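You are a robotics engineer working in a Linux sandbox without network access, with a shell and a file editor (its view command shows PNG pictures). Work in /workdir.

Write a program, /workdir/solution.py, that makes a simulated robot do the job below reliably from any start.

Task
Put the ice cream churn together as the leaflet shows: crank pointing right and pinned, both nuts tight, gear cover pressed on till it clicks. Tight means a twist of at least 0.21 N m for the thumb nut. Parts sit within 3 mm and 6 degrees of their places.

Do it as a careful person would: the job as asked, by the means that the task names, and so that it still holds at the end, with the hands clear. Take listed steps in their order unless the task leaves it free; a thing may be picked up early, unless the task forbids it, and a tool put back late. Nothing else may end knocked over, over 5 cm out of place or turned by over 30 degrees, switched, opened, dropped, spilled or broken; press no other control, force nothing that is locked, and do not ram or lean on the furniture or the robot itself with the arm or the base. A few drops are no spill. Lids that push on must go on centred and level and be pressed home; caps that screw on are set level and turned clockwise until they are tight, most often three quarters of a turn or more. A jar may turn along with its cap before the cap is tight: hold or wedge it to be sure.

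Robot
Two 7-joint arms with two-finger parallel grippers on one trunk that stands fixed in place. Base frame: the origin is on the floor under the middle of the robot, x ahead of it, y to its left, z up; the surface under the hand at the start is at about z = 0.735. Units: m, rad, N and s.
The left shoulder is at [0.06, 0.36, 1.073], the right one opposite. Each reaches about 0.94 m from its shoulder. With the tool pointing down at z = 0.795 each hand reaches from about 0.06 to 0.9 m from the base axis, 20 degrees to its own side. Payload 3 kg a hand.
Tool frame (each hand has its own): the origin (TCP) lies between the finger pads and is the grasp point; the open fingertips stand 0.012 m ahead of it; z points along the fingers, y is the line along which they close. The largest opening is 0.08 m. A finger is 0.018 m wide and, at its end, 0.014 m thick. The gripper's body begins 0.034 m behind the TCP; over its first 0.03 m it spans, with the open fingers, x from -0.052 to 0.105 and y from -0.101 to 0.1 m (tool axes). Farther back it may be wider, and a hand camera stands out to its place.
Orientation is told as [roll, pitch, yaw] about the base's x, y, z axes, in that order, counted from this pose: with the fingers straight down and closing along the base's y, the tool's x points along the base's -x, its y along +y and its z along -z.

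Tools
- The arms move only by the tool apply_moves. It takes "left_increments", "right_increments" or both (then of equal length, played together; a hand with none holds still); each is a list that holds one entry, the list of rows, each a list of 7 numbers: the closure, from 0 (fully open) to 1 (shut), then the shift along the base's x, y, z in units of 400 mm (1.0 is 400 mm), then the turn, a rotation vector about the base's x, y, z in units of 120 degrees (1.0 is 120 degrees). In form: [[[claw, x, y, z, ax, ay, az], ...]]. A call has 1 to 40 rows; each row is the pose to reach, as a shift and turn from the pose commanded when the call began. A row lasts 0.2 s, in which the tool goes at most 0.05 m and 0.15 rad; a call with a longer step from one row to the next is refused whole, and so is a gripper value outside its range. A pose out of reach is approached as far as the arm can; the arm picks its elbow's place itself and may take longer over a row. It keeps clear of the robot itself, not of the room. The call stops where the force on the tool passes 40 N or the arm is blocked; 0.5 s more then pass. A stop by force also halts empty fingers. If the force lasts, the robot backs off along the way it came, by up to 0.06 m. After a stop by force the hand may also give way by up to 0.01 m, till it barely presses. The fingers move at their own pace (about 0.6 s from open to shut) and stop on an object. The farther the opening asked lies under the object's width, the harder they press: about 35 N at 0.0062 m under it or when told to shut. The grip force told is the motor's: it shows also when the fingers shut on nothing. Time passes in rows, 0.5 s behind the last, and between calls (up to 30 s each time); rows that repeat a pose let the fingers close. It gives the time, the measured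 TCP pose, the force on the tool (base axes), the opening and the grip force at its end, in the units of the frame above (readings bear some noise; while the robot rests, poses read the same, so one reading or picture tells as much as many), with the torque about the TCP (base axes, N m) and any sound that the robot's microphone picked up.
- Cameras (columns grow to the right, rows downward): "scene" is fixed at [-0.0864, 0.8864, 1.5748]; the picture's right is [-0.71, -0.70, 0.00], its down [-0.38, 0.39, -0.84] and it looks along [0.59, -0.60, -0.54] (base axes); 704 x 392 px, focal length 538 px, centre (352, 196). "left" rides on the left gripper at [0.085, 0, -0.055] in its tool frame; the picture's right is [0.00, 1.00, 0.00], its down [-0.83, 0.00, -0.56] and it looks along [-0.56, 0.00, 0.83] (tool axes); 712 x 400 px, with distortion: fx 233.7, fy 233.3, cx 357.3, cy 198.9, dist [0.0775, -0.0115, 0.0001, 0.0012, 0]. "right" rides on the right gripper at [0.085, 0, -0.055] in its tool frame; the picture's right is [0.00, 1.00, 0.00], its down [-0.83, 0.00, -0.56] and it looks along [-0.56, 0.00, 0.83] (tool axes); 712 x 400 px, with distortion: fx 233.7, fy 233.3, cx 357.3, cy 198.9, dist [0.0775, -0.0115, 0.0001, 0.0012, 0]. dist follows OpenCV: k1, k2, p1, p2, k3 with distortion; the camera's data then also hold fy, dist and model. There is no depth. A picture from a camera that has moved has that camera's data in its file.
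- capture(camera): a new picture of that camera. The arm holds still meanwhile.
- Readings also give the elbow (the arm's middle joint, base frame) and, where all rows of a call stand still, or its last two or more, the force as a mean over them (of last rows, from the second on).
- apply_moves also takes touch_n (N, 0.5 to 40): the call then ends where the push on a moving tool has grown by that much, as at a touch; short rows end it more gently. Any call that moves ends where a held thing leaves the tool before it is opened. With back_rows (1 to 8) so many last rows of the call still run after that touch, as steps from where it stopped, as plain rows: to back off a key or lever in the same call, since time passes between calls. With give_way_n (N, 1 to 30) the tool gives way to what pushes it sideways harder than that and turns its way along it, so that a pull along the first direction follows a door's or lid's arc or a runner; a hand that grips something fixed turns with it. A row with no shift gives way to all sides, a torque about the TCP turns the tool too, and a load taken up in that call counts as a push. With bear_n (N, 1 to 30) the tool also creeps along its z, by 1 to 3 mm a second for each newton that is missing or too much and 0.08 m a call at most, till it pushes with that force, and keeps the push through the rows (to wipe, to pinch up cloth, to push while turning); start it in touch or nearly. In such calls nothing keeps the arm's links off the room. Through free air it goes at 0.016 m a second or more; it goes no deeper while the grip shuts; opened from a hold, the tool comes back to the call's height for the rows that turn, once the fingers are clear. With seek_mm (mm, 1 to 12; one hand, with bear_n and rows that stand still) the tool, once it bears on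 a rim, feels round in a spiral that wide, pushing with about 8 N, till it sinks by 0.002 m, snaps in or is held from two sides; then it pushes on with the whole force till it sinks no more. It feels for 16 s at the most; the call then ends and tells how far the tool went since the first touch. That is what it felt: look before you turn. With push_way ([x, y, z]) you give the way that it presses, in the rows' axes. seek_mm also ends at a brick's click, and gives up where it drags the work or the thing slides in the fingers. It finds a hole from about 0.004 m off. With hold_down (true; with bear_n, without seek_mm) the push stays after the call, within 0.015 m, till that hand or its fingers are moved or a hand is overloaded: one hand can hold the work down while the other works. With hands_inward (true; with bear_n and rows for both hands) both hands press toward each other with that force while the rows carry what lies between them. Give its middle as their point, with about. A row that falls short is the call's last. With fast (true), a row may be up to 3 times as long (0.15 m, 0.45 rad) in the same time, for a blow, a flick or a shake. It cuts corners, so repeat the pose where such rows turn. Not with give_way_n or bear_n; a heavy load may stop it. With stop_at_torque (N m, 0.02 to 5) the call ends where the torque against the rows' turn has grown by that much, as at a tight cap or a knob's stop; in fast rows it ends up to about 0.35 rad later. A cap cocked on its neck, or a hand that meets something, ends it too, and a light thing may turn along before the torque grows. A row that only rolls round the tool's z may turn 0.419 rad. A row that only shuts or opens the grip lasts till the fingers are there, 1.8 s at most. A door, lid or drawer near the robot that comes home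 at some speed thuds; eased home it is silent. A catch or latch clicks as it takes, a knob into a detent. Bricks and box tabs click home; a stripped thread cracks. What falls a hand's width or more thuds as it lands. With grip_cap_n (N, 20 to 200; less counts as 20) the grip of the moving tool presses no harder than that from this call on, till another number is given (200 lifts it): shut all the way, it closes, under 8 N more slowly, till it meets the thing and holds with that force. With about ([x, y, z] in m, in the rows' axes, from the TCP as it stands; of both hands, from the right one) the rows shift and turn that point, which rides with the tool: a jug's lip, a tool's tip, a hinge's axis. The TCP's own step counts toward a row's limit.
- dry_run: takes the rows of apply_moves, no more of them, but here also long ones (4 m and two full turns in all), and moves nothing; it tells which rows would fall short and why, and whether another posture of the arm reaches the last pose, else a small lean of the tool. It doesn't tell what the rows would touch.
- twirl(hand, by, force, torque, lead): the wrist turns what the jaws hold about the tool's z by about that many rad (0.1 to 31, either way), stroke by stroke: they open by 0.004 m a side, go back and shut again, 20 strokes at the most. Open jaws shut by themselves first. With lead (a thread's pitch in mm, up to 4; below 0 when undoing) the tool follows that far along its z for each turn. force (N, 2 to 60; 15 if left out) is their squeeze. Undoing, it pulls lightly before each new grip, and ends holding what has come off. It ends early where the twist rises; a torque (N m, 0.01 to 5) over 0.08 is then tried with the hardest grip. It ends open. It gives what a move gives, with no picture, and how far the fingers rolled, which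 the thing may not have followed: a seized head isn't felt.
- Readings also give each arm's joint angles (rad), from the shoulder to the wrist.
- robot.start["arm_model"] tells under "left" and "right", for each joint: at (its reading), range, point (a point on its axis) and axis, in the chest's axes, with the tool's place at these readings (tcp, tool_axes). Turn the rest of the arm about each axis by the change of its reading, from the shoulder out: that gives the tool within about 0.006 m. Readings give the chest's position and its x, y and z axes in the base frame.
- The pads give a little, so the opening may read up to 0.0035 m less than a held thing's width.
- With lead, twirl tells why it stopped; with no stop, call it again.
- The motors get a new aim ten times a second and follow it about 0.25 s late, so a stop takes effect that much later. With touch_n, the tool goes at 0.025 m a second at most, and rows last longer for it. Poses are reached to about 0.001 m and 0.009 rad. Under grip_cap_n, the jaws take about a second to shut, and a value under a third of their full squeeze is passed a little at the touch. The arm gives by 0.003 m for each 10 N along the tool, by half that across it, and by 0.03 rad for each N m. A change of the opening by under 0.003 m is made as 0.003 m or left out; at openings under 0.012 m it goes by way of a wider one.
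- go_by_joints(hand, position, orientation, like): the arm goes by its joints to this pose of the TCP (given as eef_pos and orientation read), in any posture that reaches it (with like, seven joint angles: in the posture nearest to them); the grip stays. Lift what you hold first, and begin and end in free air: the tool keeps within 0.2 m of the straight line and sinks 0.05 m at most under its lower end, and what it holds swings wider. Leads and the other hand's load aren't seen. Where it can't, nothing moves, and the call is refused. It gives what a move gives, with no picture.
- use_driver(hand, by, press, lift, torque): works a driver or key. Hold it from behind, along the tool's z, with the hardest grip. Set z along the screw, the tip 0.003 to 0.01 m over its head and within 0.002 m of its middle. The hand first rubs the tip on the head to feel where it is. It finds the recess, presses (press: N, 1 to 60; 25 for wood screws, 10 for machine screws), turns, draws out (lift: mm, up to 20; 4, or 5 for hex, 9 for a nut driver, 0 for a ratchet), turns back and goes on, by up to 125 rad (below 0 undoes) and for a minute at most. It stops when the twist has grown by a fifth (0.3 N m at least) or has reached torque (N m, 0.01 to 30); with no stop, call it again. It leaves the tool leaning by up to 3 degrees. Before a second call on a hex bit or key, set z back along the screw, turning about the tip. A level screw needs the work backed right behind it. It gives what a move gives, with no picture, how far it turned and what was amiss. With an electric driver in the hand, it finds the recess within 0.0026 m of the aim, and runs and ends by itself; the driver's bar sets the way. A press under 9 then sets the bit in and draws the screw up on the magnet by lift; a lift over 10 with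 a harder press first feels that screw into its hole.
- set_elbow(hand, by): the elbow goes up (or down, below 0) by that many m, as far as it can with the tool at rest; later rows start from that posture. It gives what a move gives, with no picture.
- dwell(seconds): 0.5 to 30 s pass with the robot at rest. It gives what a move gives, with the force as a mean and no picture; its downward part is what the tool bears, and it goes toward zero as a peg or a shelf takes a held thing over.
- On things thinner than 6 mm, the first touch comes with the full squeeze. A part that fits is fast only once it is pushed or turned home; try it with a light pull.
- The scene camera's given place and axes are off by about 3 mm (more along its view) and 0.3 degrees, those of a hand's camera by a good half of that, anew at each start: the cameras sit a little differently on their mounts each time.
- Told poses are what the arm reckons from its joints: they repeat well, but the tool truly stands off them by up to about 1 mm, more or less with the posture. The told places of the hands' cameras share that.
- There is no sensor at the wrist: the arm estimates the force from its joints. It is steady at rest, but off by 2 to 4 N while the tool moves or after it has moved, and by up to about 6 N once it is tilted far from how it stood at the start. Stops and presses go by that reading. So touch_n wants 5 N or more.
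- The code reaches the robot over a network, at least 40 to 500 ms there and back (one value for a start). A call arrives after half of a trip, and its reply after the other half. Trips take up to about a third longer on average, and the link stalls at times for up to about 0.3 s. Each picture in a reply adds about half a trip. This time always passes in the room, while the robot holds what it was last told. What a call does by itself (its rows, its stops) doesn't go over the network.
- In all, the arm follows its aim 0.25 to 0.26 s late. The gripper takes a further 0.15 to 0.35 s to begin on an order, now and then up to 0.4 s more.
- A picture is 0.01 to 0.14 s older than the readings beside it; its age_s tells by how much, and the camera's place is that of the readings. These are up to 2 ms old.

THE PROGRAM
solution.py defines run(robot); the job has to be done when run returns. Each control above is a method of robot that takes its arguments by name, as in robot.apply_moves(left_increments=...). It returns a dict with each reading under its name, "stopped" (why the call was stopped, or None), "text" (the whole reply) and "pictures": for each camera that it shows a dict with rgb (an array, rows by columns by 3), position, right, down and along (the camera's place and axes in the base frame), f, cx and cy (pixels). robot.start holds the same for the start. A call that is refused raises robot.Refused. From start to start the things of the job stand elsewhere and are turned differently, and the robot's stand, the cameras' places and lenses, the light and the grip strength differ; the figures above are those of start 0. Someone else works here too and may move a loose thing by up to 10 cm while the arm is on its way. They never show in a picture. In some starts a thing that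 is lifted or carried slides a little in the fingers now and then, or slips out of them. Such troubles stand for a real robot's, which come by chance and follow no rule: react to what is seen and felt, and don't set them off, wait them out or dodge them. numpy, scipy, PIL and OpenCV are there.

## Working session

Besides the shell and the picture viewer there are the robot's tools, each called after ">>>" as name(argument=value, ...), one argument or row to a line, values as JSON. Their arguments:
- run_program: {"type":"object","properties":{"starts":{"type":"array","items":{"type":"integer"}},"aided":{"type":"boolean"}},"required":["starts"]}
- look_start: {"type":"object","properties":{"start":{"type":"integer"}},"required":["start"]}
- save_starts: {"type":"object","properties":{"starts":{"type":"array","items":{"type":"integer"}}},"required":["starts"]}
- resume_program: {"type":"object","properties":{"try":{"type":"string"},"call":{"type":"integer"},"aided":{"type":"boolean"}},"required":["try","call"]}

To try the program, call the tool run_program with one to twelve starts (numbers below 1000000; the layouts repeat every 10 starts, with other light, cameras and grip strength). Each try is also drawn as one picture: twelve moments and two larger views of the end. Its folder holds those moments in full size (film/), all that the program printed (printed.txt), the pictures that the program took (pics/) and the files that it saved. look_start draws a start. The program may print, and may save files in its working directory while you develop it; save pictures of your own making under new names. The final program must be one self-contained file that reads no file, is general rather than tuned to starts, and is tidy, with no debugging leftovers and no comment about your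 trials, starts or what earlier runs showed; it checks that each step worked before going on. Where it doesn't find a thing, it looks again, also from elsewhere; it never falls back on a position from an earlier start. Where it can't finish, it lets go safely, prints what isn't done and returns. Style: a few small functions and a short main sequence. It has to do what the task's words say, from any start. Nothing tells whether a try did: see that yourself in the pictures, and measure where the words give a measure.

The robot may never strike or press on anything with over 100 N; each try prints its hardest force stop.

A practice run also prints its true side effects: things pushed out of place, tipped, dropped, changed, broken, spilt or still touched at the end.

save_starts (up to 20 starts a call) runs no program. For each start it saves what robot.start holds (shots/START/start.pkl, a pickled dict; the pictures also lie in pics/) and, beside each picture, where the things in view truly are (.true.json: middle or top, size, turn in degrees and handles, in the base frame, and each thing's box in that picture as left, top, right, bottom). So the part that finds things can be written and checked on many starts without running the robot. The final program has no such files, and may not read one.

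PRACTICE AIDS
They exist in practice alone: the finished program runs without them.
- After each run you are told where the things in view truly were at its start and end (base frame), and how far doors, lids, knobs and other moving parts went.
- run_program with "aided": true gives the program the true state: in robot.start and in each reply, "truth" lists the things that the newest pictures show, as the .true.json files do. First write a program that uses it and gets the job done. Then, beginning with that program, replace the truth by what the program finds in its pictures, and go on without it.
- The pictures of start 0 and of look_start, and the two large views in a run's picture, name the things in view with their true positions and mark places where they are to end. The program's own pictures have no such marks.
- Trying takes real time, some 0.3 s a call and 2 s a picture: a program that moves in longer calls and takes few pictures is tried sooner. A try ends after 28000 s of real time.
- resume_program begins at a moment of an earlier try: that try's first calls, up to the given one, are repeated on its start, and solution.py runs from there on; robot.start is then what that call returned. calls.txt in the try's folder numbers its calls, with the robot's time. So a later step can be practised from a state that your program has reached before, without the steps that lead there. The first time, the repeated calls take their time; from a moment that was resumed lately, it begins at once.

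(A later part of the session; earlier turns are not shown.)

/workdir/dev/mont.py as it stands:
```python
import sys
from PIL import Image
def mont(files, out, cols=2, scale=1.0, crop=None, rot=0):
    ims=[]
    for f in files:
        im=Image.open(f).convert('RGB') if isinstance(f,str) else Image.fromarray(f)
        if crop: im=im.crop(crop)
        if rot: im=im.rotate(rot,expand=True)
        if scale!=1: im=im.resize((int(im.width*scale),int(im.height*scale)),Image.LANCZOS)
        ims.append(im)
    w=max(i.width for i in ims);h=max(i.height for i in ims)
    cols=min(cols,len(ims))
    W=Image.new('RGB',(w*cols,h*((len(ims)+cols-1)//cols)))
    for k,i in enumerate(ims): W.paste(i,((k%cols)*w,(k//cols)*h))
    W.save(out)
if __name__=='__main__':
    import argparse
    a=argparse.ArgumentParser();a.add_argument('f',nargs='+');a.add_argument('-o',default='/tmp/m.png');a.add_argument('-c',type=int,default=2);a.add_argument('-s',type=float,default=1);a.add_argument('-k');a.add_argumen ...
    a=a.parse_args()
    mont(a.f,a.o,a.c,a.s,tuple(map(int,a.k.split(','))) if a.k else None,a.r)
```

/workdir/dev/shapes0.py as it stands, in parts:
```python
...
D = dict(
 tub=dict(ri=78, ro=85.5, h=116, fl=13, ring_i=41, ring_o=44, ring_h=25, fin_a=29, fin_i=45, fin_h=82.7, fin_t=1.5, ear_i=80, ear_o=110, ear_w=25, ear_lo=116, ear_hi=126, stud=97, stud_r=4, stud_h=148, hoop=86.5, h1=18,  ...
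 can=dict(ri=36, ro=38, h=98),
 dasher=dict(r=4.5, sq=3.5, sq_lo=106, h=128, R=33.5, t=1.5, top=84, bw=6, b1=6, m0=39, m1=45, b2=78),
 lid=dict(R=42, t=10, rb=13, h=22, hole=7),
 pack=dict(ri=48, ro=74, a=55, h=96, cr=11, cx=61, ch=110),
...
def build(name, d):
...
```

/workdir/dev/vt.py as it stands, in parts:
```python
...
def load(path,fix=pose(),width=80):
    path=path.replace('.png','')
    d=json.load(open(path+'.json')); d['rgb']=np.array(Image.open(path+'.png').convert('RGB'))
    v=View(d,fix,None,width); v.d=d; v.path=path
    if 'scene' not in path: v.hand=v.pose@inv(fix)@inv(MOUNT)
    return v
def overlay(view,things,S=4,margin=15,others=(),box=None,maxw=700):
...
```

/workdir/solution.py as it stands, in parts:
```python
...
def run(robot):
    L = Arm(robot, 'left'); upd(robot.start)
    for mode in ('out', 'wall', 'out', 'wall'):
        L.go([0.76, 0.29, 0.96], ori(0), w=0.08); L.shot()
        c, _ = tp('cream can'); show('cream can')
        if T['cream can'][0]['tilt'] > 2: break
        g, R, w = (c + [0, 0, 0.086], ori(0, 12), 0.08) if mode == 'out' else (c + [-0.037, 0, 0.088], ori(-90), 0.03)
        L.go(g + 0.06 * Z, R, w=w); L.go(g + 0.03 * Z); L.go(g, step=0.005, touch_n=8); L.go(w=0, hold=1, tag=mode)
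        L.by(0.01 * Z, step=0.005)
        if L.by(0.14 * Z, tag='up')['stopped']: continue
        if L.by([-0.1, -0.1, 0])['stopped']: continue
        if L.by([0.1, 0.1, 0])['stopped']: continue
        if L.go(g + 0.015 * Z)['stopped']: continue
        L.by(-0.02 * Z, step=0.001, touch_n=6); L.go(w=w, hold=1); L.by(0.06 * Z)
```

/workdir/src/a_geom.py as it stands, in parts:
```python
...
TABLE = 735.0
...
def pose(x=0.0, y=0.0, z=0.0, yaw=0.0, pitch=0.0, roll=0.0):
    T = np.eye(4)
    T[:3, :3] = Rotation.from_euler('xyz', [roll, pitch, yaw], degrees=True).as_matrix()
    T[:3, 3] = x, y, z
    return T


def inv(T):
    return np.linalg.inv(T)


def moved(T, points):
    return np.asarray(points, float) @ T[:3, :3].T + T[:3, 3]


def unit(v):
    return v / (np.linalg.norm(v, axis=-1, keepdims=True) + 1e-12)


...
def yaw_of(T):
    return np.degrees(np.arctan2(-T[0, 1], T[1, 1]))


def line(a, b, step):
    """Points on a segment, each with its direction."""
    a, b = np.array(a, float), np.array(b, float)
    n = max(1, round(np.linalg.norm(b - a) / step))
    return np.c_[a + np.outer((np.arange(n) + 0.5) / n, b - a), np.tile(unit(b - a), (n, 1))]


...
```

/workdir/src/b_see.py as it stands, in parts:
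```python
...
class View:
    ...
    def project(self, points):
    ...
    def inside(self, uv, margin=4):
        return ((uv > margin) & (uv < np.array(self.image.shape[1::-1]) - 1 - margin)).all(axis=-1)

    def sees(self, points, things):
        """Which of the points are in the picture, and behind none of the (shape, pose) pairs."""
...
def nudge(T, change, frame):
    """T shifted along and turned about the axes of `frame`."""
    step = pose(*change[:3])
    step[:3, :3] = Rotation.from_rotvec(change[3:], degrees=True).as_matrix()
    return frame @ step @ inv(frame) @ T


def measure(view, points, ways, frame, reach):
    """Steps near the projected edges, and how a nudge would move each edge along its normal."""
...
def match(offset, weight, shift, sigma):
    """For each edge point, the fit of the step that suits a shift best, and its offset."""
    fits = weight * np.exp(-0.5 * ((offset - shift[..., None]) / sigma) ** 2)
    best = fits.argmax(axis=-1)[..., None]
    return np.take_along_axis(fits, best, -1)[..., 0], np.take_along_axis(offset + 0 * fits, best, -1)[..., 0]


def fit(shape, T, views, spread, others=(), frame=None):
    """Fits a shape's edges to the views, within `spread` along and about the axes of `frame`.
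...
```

View /tmp/m.png

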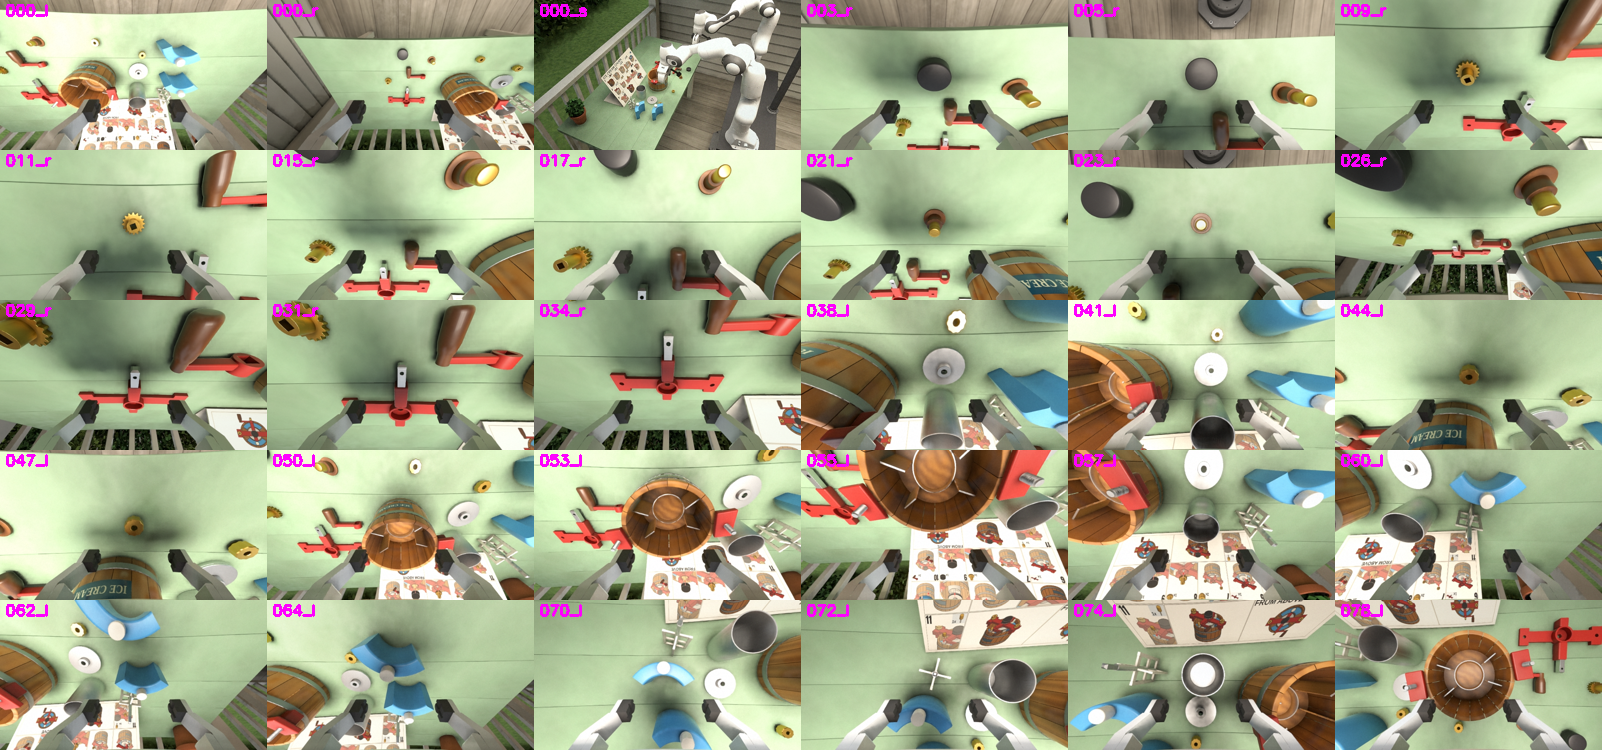

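```bash
cd /workdir/dev; cat > bundle.py <<'E'
from vt import *
from scipy.spatial import cKDTree
import pickle,os
PC=np.array([[6.05,43.26,11.94],[7.21,50.39,11.09],[9.46,49.04,-4.66],[-8.91,48.39,-5.28],[-10.13,43.12,-4.5]])
class Pads:
    low=np.zeros(3);high=np.ones(3)
    def edges(s,eye):
        e=np.vstack([line(a+(b-a)*.1,b+(a-b)*.1,0.7) for C in (PC,PC*[1,-1,1]) for a,b in zip(C,C[1:])]); return e[:,:3],e[:,3:]
    def hides(s,p,e): return np.zeros(len(p),bool)
def padfix(path):
    v=load(path); H=v.hand; v.hand=None
    T,q=max((fit(Pads(),H@pose(*d),[v],[1.5,1.5,1.5,0,0,0],frame=H) for d in [(0,0,0),(3,0,-3),(-3,0,3)]),key=lambda r:r[1])
    return inv(v.pose)@H@inv(T)@v.pose
NAMES={'churn tub':'tub','cream can':'can','churn dasher':'dasher','can lid':'lid','freezer pack':'pack','gear frame':'frame','drive gear':'gear','churn crank':'crank','crank pin':'pin','thumb nut':'nut','gear cover':'cover'}
OFF={'frame':(30,0),'crank':(31,36),'pack':(10,0)}
def truthpose(t):
    n=NAMES[t['name']]; return n,pose(t['centre'][0]*1000,t['centre'][1]*1000,TABLE,t['yaw']+90)@pose(*OFF.get(n,(0,0)))
def startthings(s):
    out={}
    for c in ('scene','left','right'):
        for t in json.load(open(f'/workdir/shots/{s}/pics/000_{c}.true.json'))['things']:
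            if t['name'] in NAMES: out[(t['name'],tuple(t['centre']))]=truthpose(t)
    out=[list(x) for x in out.values()]
    return out+[['holder',T.copy()] for n,T in out if n=='pin']
def bundle(name,d,free,items,others=lambda v:[],iters=5,sig=1.0,posefree=(0,1,5),prior=3.0):
    """items: list of [T, views]"""
    d=dict(d); d0=dict(d)
    for it in range(iters):
        sh=build(name,d); pert=[]
        for k in free:
            s2=build(name,{**d,k:d[k]+0.04}); s2.step=sh.step; pert.append(s2)
        rowsJ=[];rowsT=[];rowsW=[]; npz=len(posefree); N=len(free)+npz*len(items)
        for i,(T,views) in enumerate(items):
            for v in views:
                eye=moved(inv(T),v.eye); p,w=sh.edges(eye); P=moved(T,p); W=w@T[:3,:3].T
                seen=v.sees(P,[(sh,T),*others(v,T),*v.fingers()])&(np.linalg.norm(np.cross(W,unit(P-v.eye)),axis=1)>0.25)
                if seen.sum()<10: continue
                p,P,W=p[seen],P[seen],W[seen]
                o,wt,sl=measure(v,P,W,T,4); f,t=match(o,wt,np.zeros(len(o)),sig*(2 if it<2 else 1))
                uv=v.project(P); n=unit(v.project(P+0.1*W)-uv)[:,::-1]*[1,-1]
                J=np.zeros((len(p),N))
                for j,s2 in enumerate(pert):
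                    p2,_=s2.edges(eye); dist,idx=cKDTree(p2).query(p)
                    J[:,j]=((v.project(moved(T,p2[idx]))-uv)*n).sum(1)/0.04*(dist<0.15)
                J[:,len(free)+npz*i:len(free)+npz*(i+1)]=sl[:,list(posefree)]
                rowsJ.append(J);rowsT.append(t);rowsW.append(f)
        J=np.vstack(rowsJ);t=np.concatenate(rowsT);f=np.concatenate(rowsW)
        A=J.T*f@J+np.eye(N)*prior; x=np.linalg.solve(A,J.T*f@t)*1.3
        for j,k in enumerate(free): d[k]=round(float(d[k]+x[j]),2)
        for i,itx in enumerate(items):
            c=np.zeros(6); c[list(posefree)]=x[len(free)+npz*i:len(free)+npz*(i+1)]; itx[0]=nudge(itx[0],c,itx[0])
    sd=np.sqrt(np.diag(np.linalg.inv(A)))
    print(name,'q %.2f'%f.mean(),'rms %.2f'%np.sqrt((f*t*t).sum()/f.sum()),' '.join(f'{k}={d0[k]}->{d[k]}({sd[j]:.2f})' for j,k in enumerate(free)))
    return d
E
cat > t5.py <<'E'
from bundle import *
R='/workdir/runs/005_start8/pics/'
fix={c:padfix(R+'000_'+c) for c in ('left','right')}
print({c:f[:3,3] for c,f in fix.items()})
V={os.path.basename(f)[:-4]:load(f,fix[f.split('_')[-1][:-4]]) for f in sorted(glob.glob(R+'*.png')) if 'scene' not in f}
th=startthings(8)
for t in th:
    if t[0]=='crank': t[1][:2,3]+=np.array([756,-77])-moved(t[1],[-31,-36,0])[:2]
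    if t[0]=='tub': t[1]=pose(779,97,TABLE,11)
S={n:build(n,D[n]) for n in D}
for t in th:
    n,T=t; T0=T.copy()
    vs=[v for k,v in V.items() if int(k[:3])>(47 if n=='tub' else 0) and np.linalg.norm(v.eye-T[:3,3])<(350 if n in('tub','frame','pack','can','dasher') else 200) and v.inside(v.project(T[:3,3]))]
    oth=[(S[m],U) for m,U in th if U is not T]
    T,q=fit(S[n],T,vs,[2,2,0,0,0,3],oth); t[1]=T; t.append([v.path.split('/')[-1] for v in vs])
    print(n,T[:2,3]-T0[:2,3],round(yaw_of(T)-yaw_of(T0),1),'q %.2f'%q,len(vs))
    print('    ',[ (v.path.split('/')[-1][:5],)+tuple(np.round(fit(S[n],T,[v],[1,1,0,0,0,1],oth)[0][:2,3]-T[:2,3],1).tolist()) for v in vs])
pickle.dump((fix,th),open('/tmp/th8.pkl','wb'))
E
time python3 t5.py
```

```text
{'left': array([-0.46, -0.24, -0.82]), 'right': array([ 0.93, -0.5 ,  1.29])}
tub [-0.21 -0.79] -0.1 q 0.54 6
     [('050_l', 0.1, 0.1), ('053_l', -0.1, 0.1), ('055_l', -0.2, 0.1), ('057_l', 1.0, -1.7), ('074_l', 0.8, -1.2), ('078_l', 0.0, -0.1)]Traceback (most recent call last):
  File "/workdir/dev/t5.py", line 14, in <module>
    oth=[(S[m],U) for m,U in th if U is not T]
                      ^^^
ValueError: too many values to unpack (expected 2)

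real	0m2.338s
user	0m3.181s
sys	0m0.206s
```

```bash
cd /workdir/dev; sed -i 's/oth=\[(S\[m\],U) for m,U in th if U is not T\]/oth=[(S[x[0]],x[1]) for x in th if x is not t]/' t5.py; time python3 t5.py
```

```text
{'left': array([-0.46, -0.24, -0.82]), 'right': array([ 0.93, -0.5 ,  1.29])}
tub [-0.21 -0.79] -0.1 q 0.54 6
     [('050_l', 0.1, 0.1), ('053_l', -0.1, 0.1), ('055_l', -0.2, 0.1), ('057_l', 1.0, -1.7), ('074_l', 0.8, -1.2), ('078_l', 0.0, -0.1)]
can [-0.44 -0.88] 0.1 q 0.49 12
     [('038_l', -0.2, 0.4), ('041_l', 0.0, -0.2), ('044_l', -0.2, -0.2), ('047_l', 0.0, 0.0), ('055_l', -1.0, -0.2), ('057_l', 0.2, -0.6), ('060_l', 0.2, -0.4), ('062_l', -0.0, 0.7), ('070_l', 0.7, 0.2), ('072_l', 0.3, -0.1), ('074_l', -0.0, 0.2), ('078_l', -0.9, 0.9)]
dasher [ 0.02 -0.17] -0.2 q 0.38 8
     [('038_l', 0.3, 0.0), ('041_l', -0.6, 0.2), ('057_l', -1.5, -1.9), ('060_l', 1.9, -0.3), ('062_l', 0.4, 0.1), ('070_l', -0.4, 0.4), ('072_l', 0.4, 0.0), ('074_l', -0.1, -2.2)]
lid [-0.12 -0.52] 0.0 q 0.57 1
     [('038_l', -0.0, -0.0)]
pack [ 0.01 -0.91] 0.6 q 0.45 9
     [('038_l', -0.3, -0.4), ('041_l', -0.5, -0.4), ('057_l', -0.3, -1.2), ('060_l', 0.0, -0.1), ('062_l', 0.1, -0.0), ('064_l', 0.7, 0.6), ('070_l', 0.1, 0.2), ('072_l', 0.1, -0.3), ('074_l', 0.7, -0.7)]
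pack [-0.3  -0.63] 0.2 q 0.44 7
     [('038_l', 0.1, 0.9), ('041_l', -1.0, -0.0), ('062_l', -0.4, -0.1), ('064_l', 0.2, 0.1), ('070_l', 0.1, 0.4), ('072_l', -1.1, 0.1), ('074_l', 0.4, -0.2)]
frame [0.04 0.7 ] -0.3 q 0.57 6
     [('009_r', -0.5, 0.3), ('015_r', -0.9, 0.0), ('026_r', -1.9, -0.4), ('029_r', 0.2, 0.2), ('031_r', 0.4, -0.1), ('034_r', 0.5, -0.0)]
gear [0.5  0.96] -0.2 q 0.38 4
     [('009_r', -0.6, -0.5), ('011_r', -1.1, -0.4), ('029_r', -0.0, 0.1), ('031_r', 0.1, 0.1)]
crank [-1.27 -0.68] -1.0 q 0.44 3
     [('029_r', 0.3, 0.6), ('031_r', -0.0, -0.1), ('034_r', -0.1, 0.1)]
pin [0.45 0.12] 0.0 q 0.38 7
     [('003_r', -1.5, -1.4), ('005_r', -0.5, -1.3), ('015_r', -0.2, -1.0), ('017_r', 0.5, -0.8), ('021_r', 1.3, 0.2), ('023_r', 0.0, 0.5), ('026_r', -1.5, -2.3)]
nut [-0.64 -0.14] -0.0 q 0.50 1
     [('038_l', -0.0, -0.0)]
nut [-1.09 -0.68] 0.0 q 0.55 2
     [('044_l', 0.0, -0.1), ('047_l', -0.0, 0.1)]
cover [0.25 0.79] 0.0 q 0.36 5
     [('003_r', 1.4, -0.0), ('005_r', 0.6, -0.7), ('017_r', -0.3, 0.1), ('021_r', 0.0, 0.2), ('023_r', 0.1, 0.1)]
holder [0.28 0.23] -0.0 q 0.60 7
     [('003_r', -0.5, -0.3), ('005_r', 0.2, 0.2), ('015_r', 0.2, 1.0), ('017_r', -0.7, 0.7), ('021_r', 0.1, 0.3), ('023_r', 0.4, -0.0), ('026_r', -0.3, -0.3)]
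real	0m8.279s
user	0m13.650s
sys	0m0.511s
```

```bash
cd /workdir/dev; cat > t6.py <<'E'
from bundle import *
R='/workdir/runs/005_start8/pics/'
fix,th=pickle.load(open('/tmp/th8.pkl','rb'))
V={os.path.basename(f)[:-4]:load(f,fix[f.split('_')[-1][:-4]]) for f in sorted(glob.glob(R+'*.png')) if 'scene' not in f}
S={n:build(n,D[n]) for n in D}
names=sys.argv[1:] or list(D)
ims=[]
for n in names:
    items=[]
    for t in th:
        if t[0]==n:
            vs=[v for k,v in V.items() if int(k[:3])>(47 if n=='tub' else 0) and np.linalg.norm(v.eye-t[1][:3,3])<(350 if n in('tub','frame','pack','can','dasher') else 260) and v.inside(v.project(t[1][:3,3]))]
            items.append([t[1],vs])
    oth=lambda v,T:[(S[x[0]],x[1]) for x in th if x[0]!=n or np.linalg.norm(x[1][:3,3]-T[:3,3])>10]
    free=[k for k in D[n] if k not in ('hoop','h1','h2','h3','h4') or n=='frame']
    d=bundle(n,D[n],free,items,oth,iters=6)
    sh=build(n,d); T,vs=items[0]
    vs=sorted(vs,key=lambda v:np.linalg.norm(v.eye-T[:3,3]))[:int(os.environ.get('K',4))]
    ims+=[overlay(v,[(sh,T)],S=8,others=oth(v,T),maxw=int(os.environ.get('W',400)),margin=8) for v in vs]
mont(ims,'/tmp/m.png',int(os.environ.get('C',4)))
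E
time python3 t6.py gear pin cover crank holder nut
```

```text
gear q 0.67 rms 0.58 R=16->17.27(0.02) t=6->6.46(0.06) r=9->8.97(0.02) h=26->25.18(0.04) sq=4->4.16(0.08)
pin q 0.62 rms 0.62 R=7.5->7.35(0.03) lo=18->17.2(0.16) h=36->34.57(0.05) r=2.2->2.2(0.58)
cover q 0.59 rms 0.67 R=23->22.55(0.02) h=25->22.95(0.07)
crank q 0.66 rms 0.56 R=12->12.39(0.04) x0=-14->-14.21(0.21) x1=0->1.7(0.22) sq=6.5->7.52(0.35) L=72->70.14(0.08) ax0=-11->-11.2(0.21) ax1=-3->-3.18(0.21) aw=6->6.38(0.05) hr=11->11.67(0.03) hx0=-62->-61.48(0.22) hx1=-20->-20.4(0.23) nr=8->8.86(0.06) nx1=0->-1.0(0.22) z=12->11.6(0.04)
holder q 0.78 rms 0.55 R=16.5->16.79(0.02) t=3->2.92(0.06) r=11->10.79(0.03) h=18->18.9(0.06)
nut q 0.63 rms 0.68 R=13.3->12.97(0.03) h=18->17.56(0.06) r=4.5->4.37(0.05)
real	0m6.835s
user	0m6.856s
sys	0m0.107s
```

View /tmp/m.png

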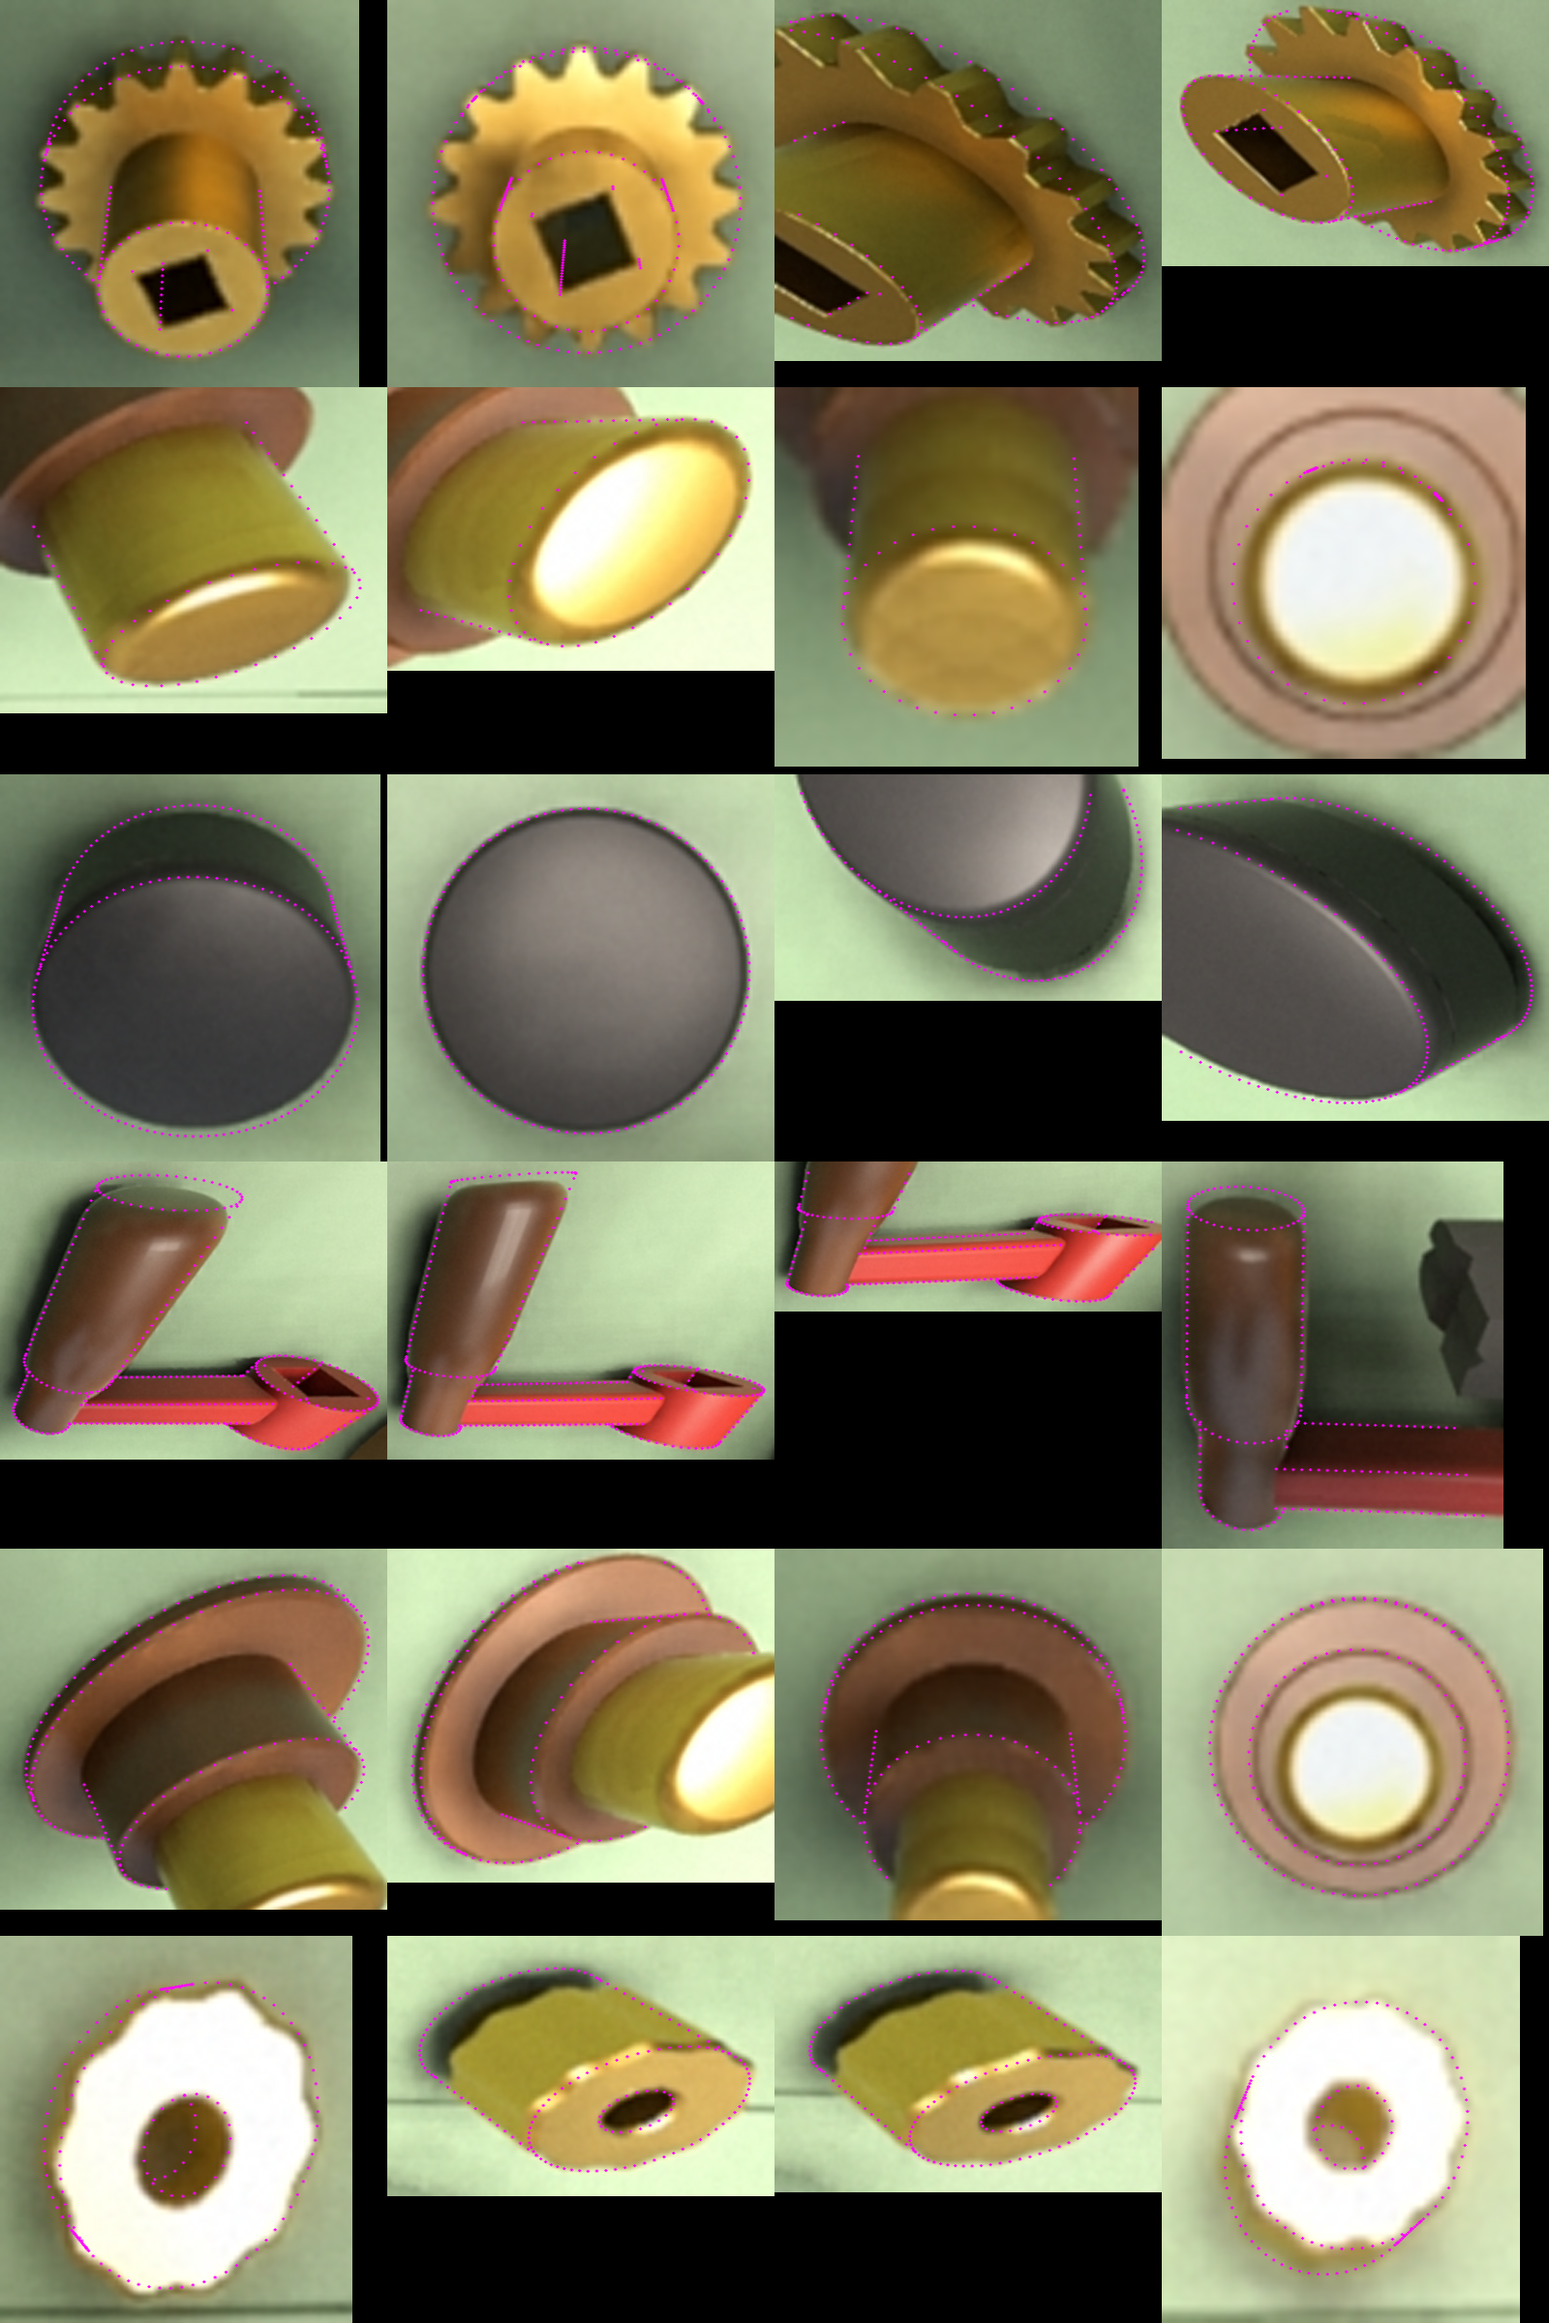

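```bash
cd /workdir/dev; K=3 C=3 W=520 python3 t6.py tub dasher pack frame; python3 -c "
from PIL import Image
Image.open('/tmp/m.png').save('/tmp/m1.png')"; K=3 C=3 W=420 python3 t6.py can lid
```

```text
tub q 0.73 rms 0.53 ri=78->78.32(0.03) ro=85.5->85.79(0.03) h=116->116.75(0.04) fl=13->13.0(0.58) ring_i=41->41.66(0.07) ring_o=44->44.37(0.07) ring_h=25->25.86(0.11) fin_a=29->28.91(0.04) fin_i=45->45.47(0.06) fin_h=82.7->82.92(0.10) fin_t=1.5->1.44(0.03) ear_i=80->81.08(0.07) ear_o=110->109.2(0.09) ear_w=25->25.51(0.05) ear_lo=116->117.92(0.25) ear_hi=126->127.35(0.07) stud=97->97.33(0.08) stud_r=4->3.97(0.04) stud_h=148->148.18(0.11)
dasher q 0.53 rms 0.61 r=4.5->4.76(0.06) sq=3.5->3.54(0.05) sq_lo=106->105.05(0.36) h=128->125.78(0.14) R=33.5->33.32(0.05) t=1.5->2.25(0.03) top=84->81.76(0.12) bw=6->7.44(0.07) b1=6->7.91(0.14) m0=39->42.89(0.58) m1=45->42.69(0.58) b2=78->78.36(0.14)
pack q 0.55 rms 0.63 ri=48->47.73(0.11) ro=74->74.04(0.12) a=55->55.02(0.11) h=96->92.01(0.10) cr=11->11.33(0.04) cx=61->61.18(0.14) ch=110->109.01(0.08)
frame q 0.84 rms 0.38 L=111->110.54(0.08) w=16->16.01(0.08) t=8->6.93(0.05) pad=84->83.98(0.11) pw=26->25.69(0.11) hole=97->96.74(0.26) hr=4.8->4.28(0.23) ro=23->22.67(0.07) ri=19.5->18.57(0.09) ch=19->19.65(0.06) floor=8->7.51(0.58) cr=6->5.52(0.41) hw=11->10.56(0.05) hh=20->18.21(0.14) h0=-70->-68.57(0.21) h1=-21->-19.41(0.57) b0=23->21.35(0.58) b1=47.5->46.08(0.38) s0=-107.5->-109.28(0.21) sw=6->6.01(0.04) sz=10->11.17(0.19) px=-97->-96.33(0.57) pr=2.8->2.36(0.22)
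can q 0.61 rms 0.60 ri=36->35.59(0.03) ro=38->37.63(0.02) h=98->97.61(0.03)
lid q 0.74 rms 0.43 R=42->41.44(0.05) t=10->10.46(0.21) rb=13->12.71(0.09) h=22->21.76(0.25) hole=7->5.91(0.09)
```

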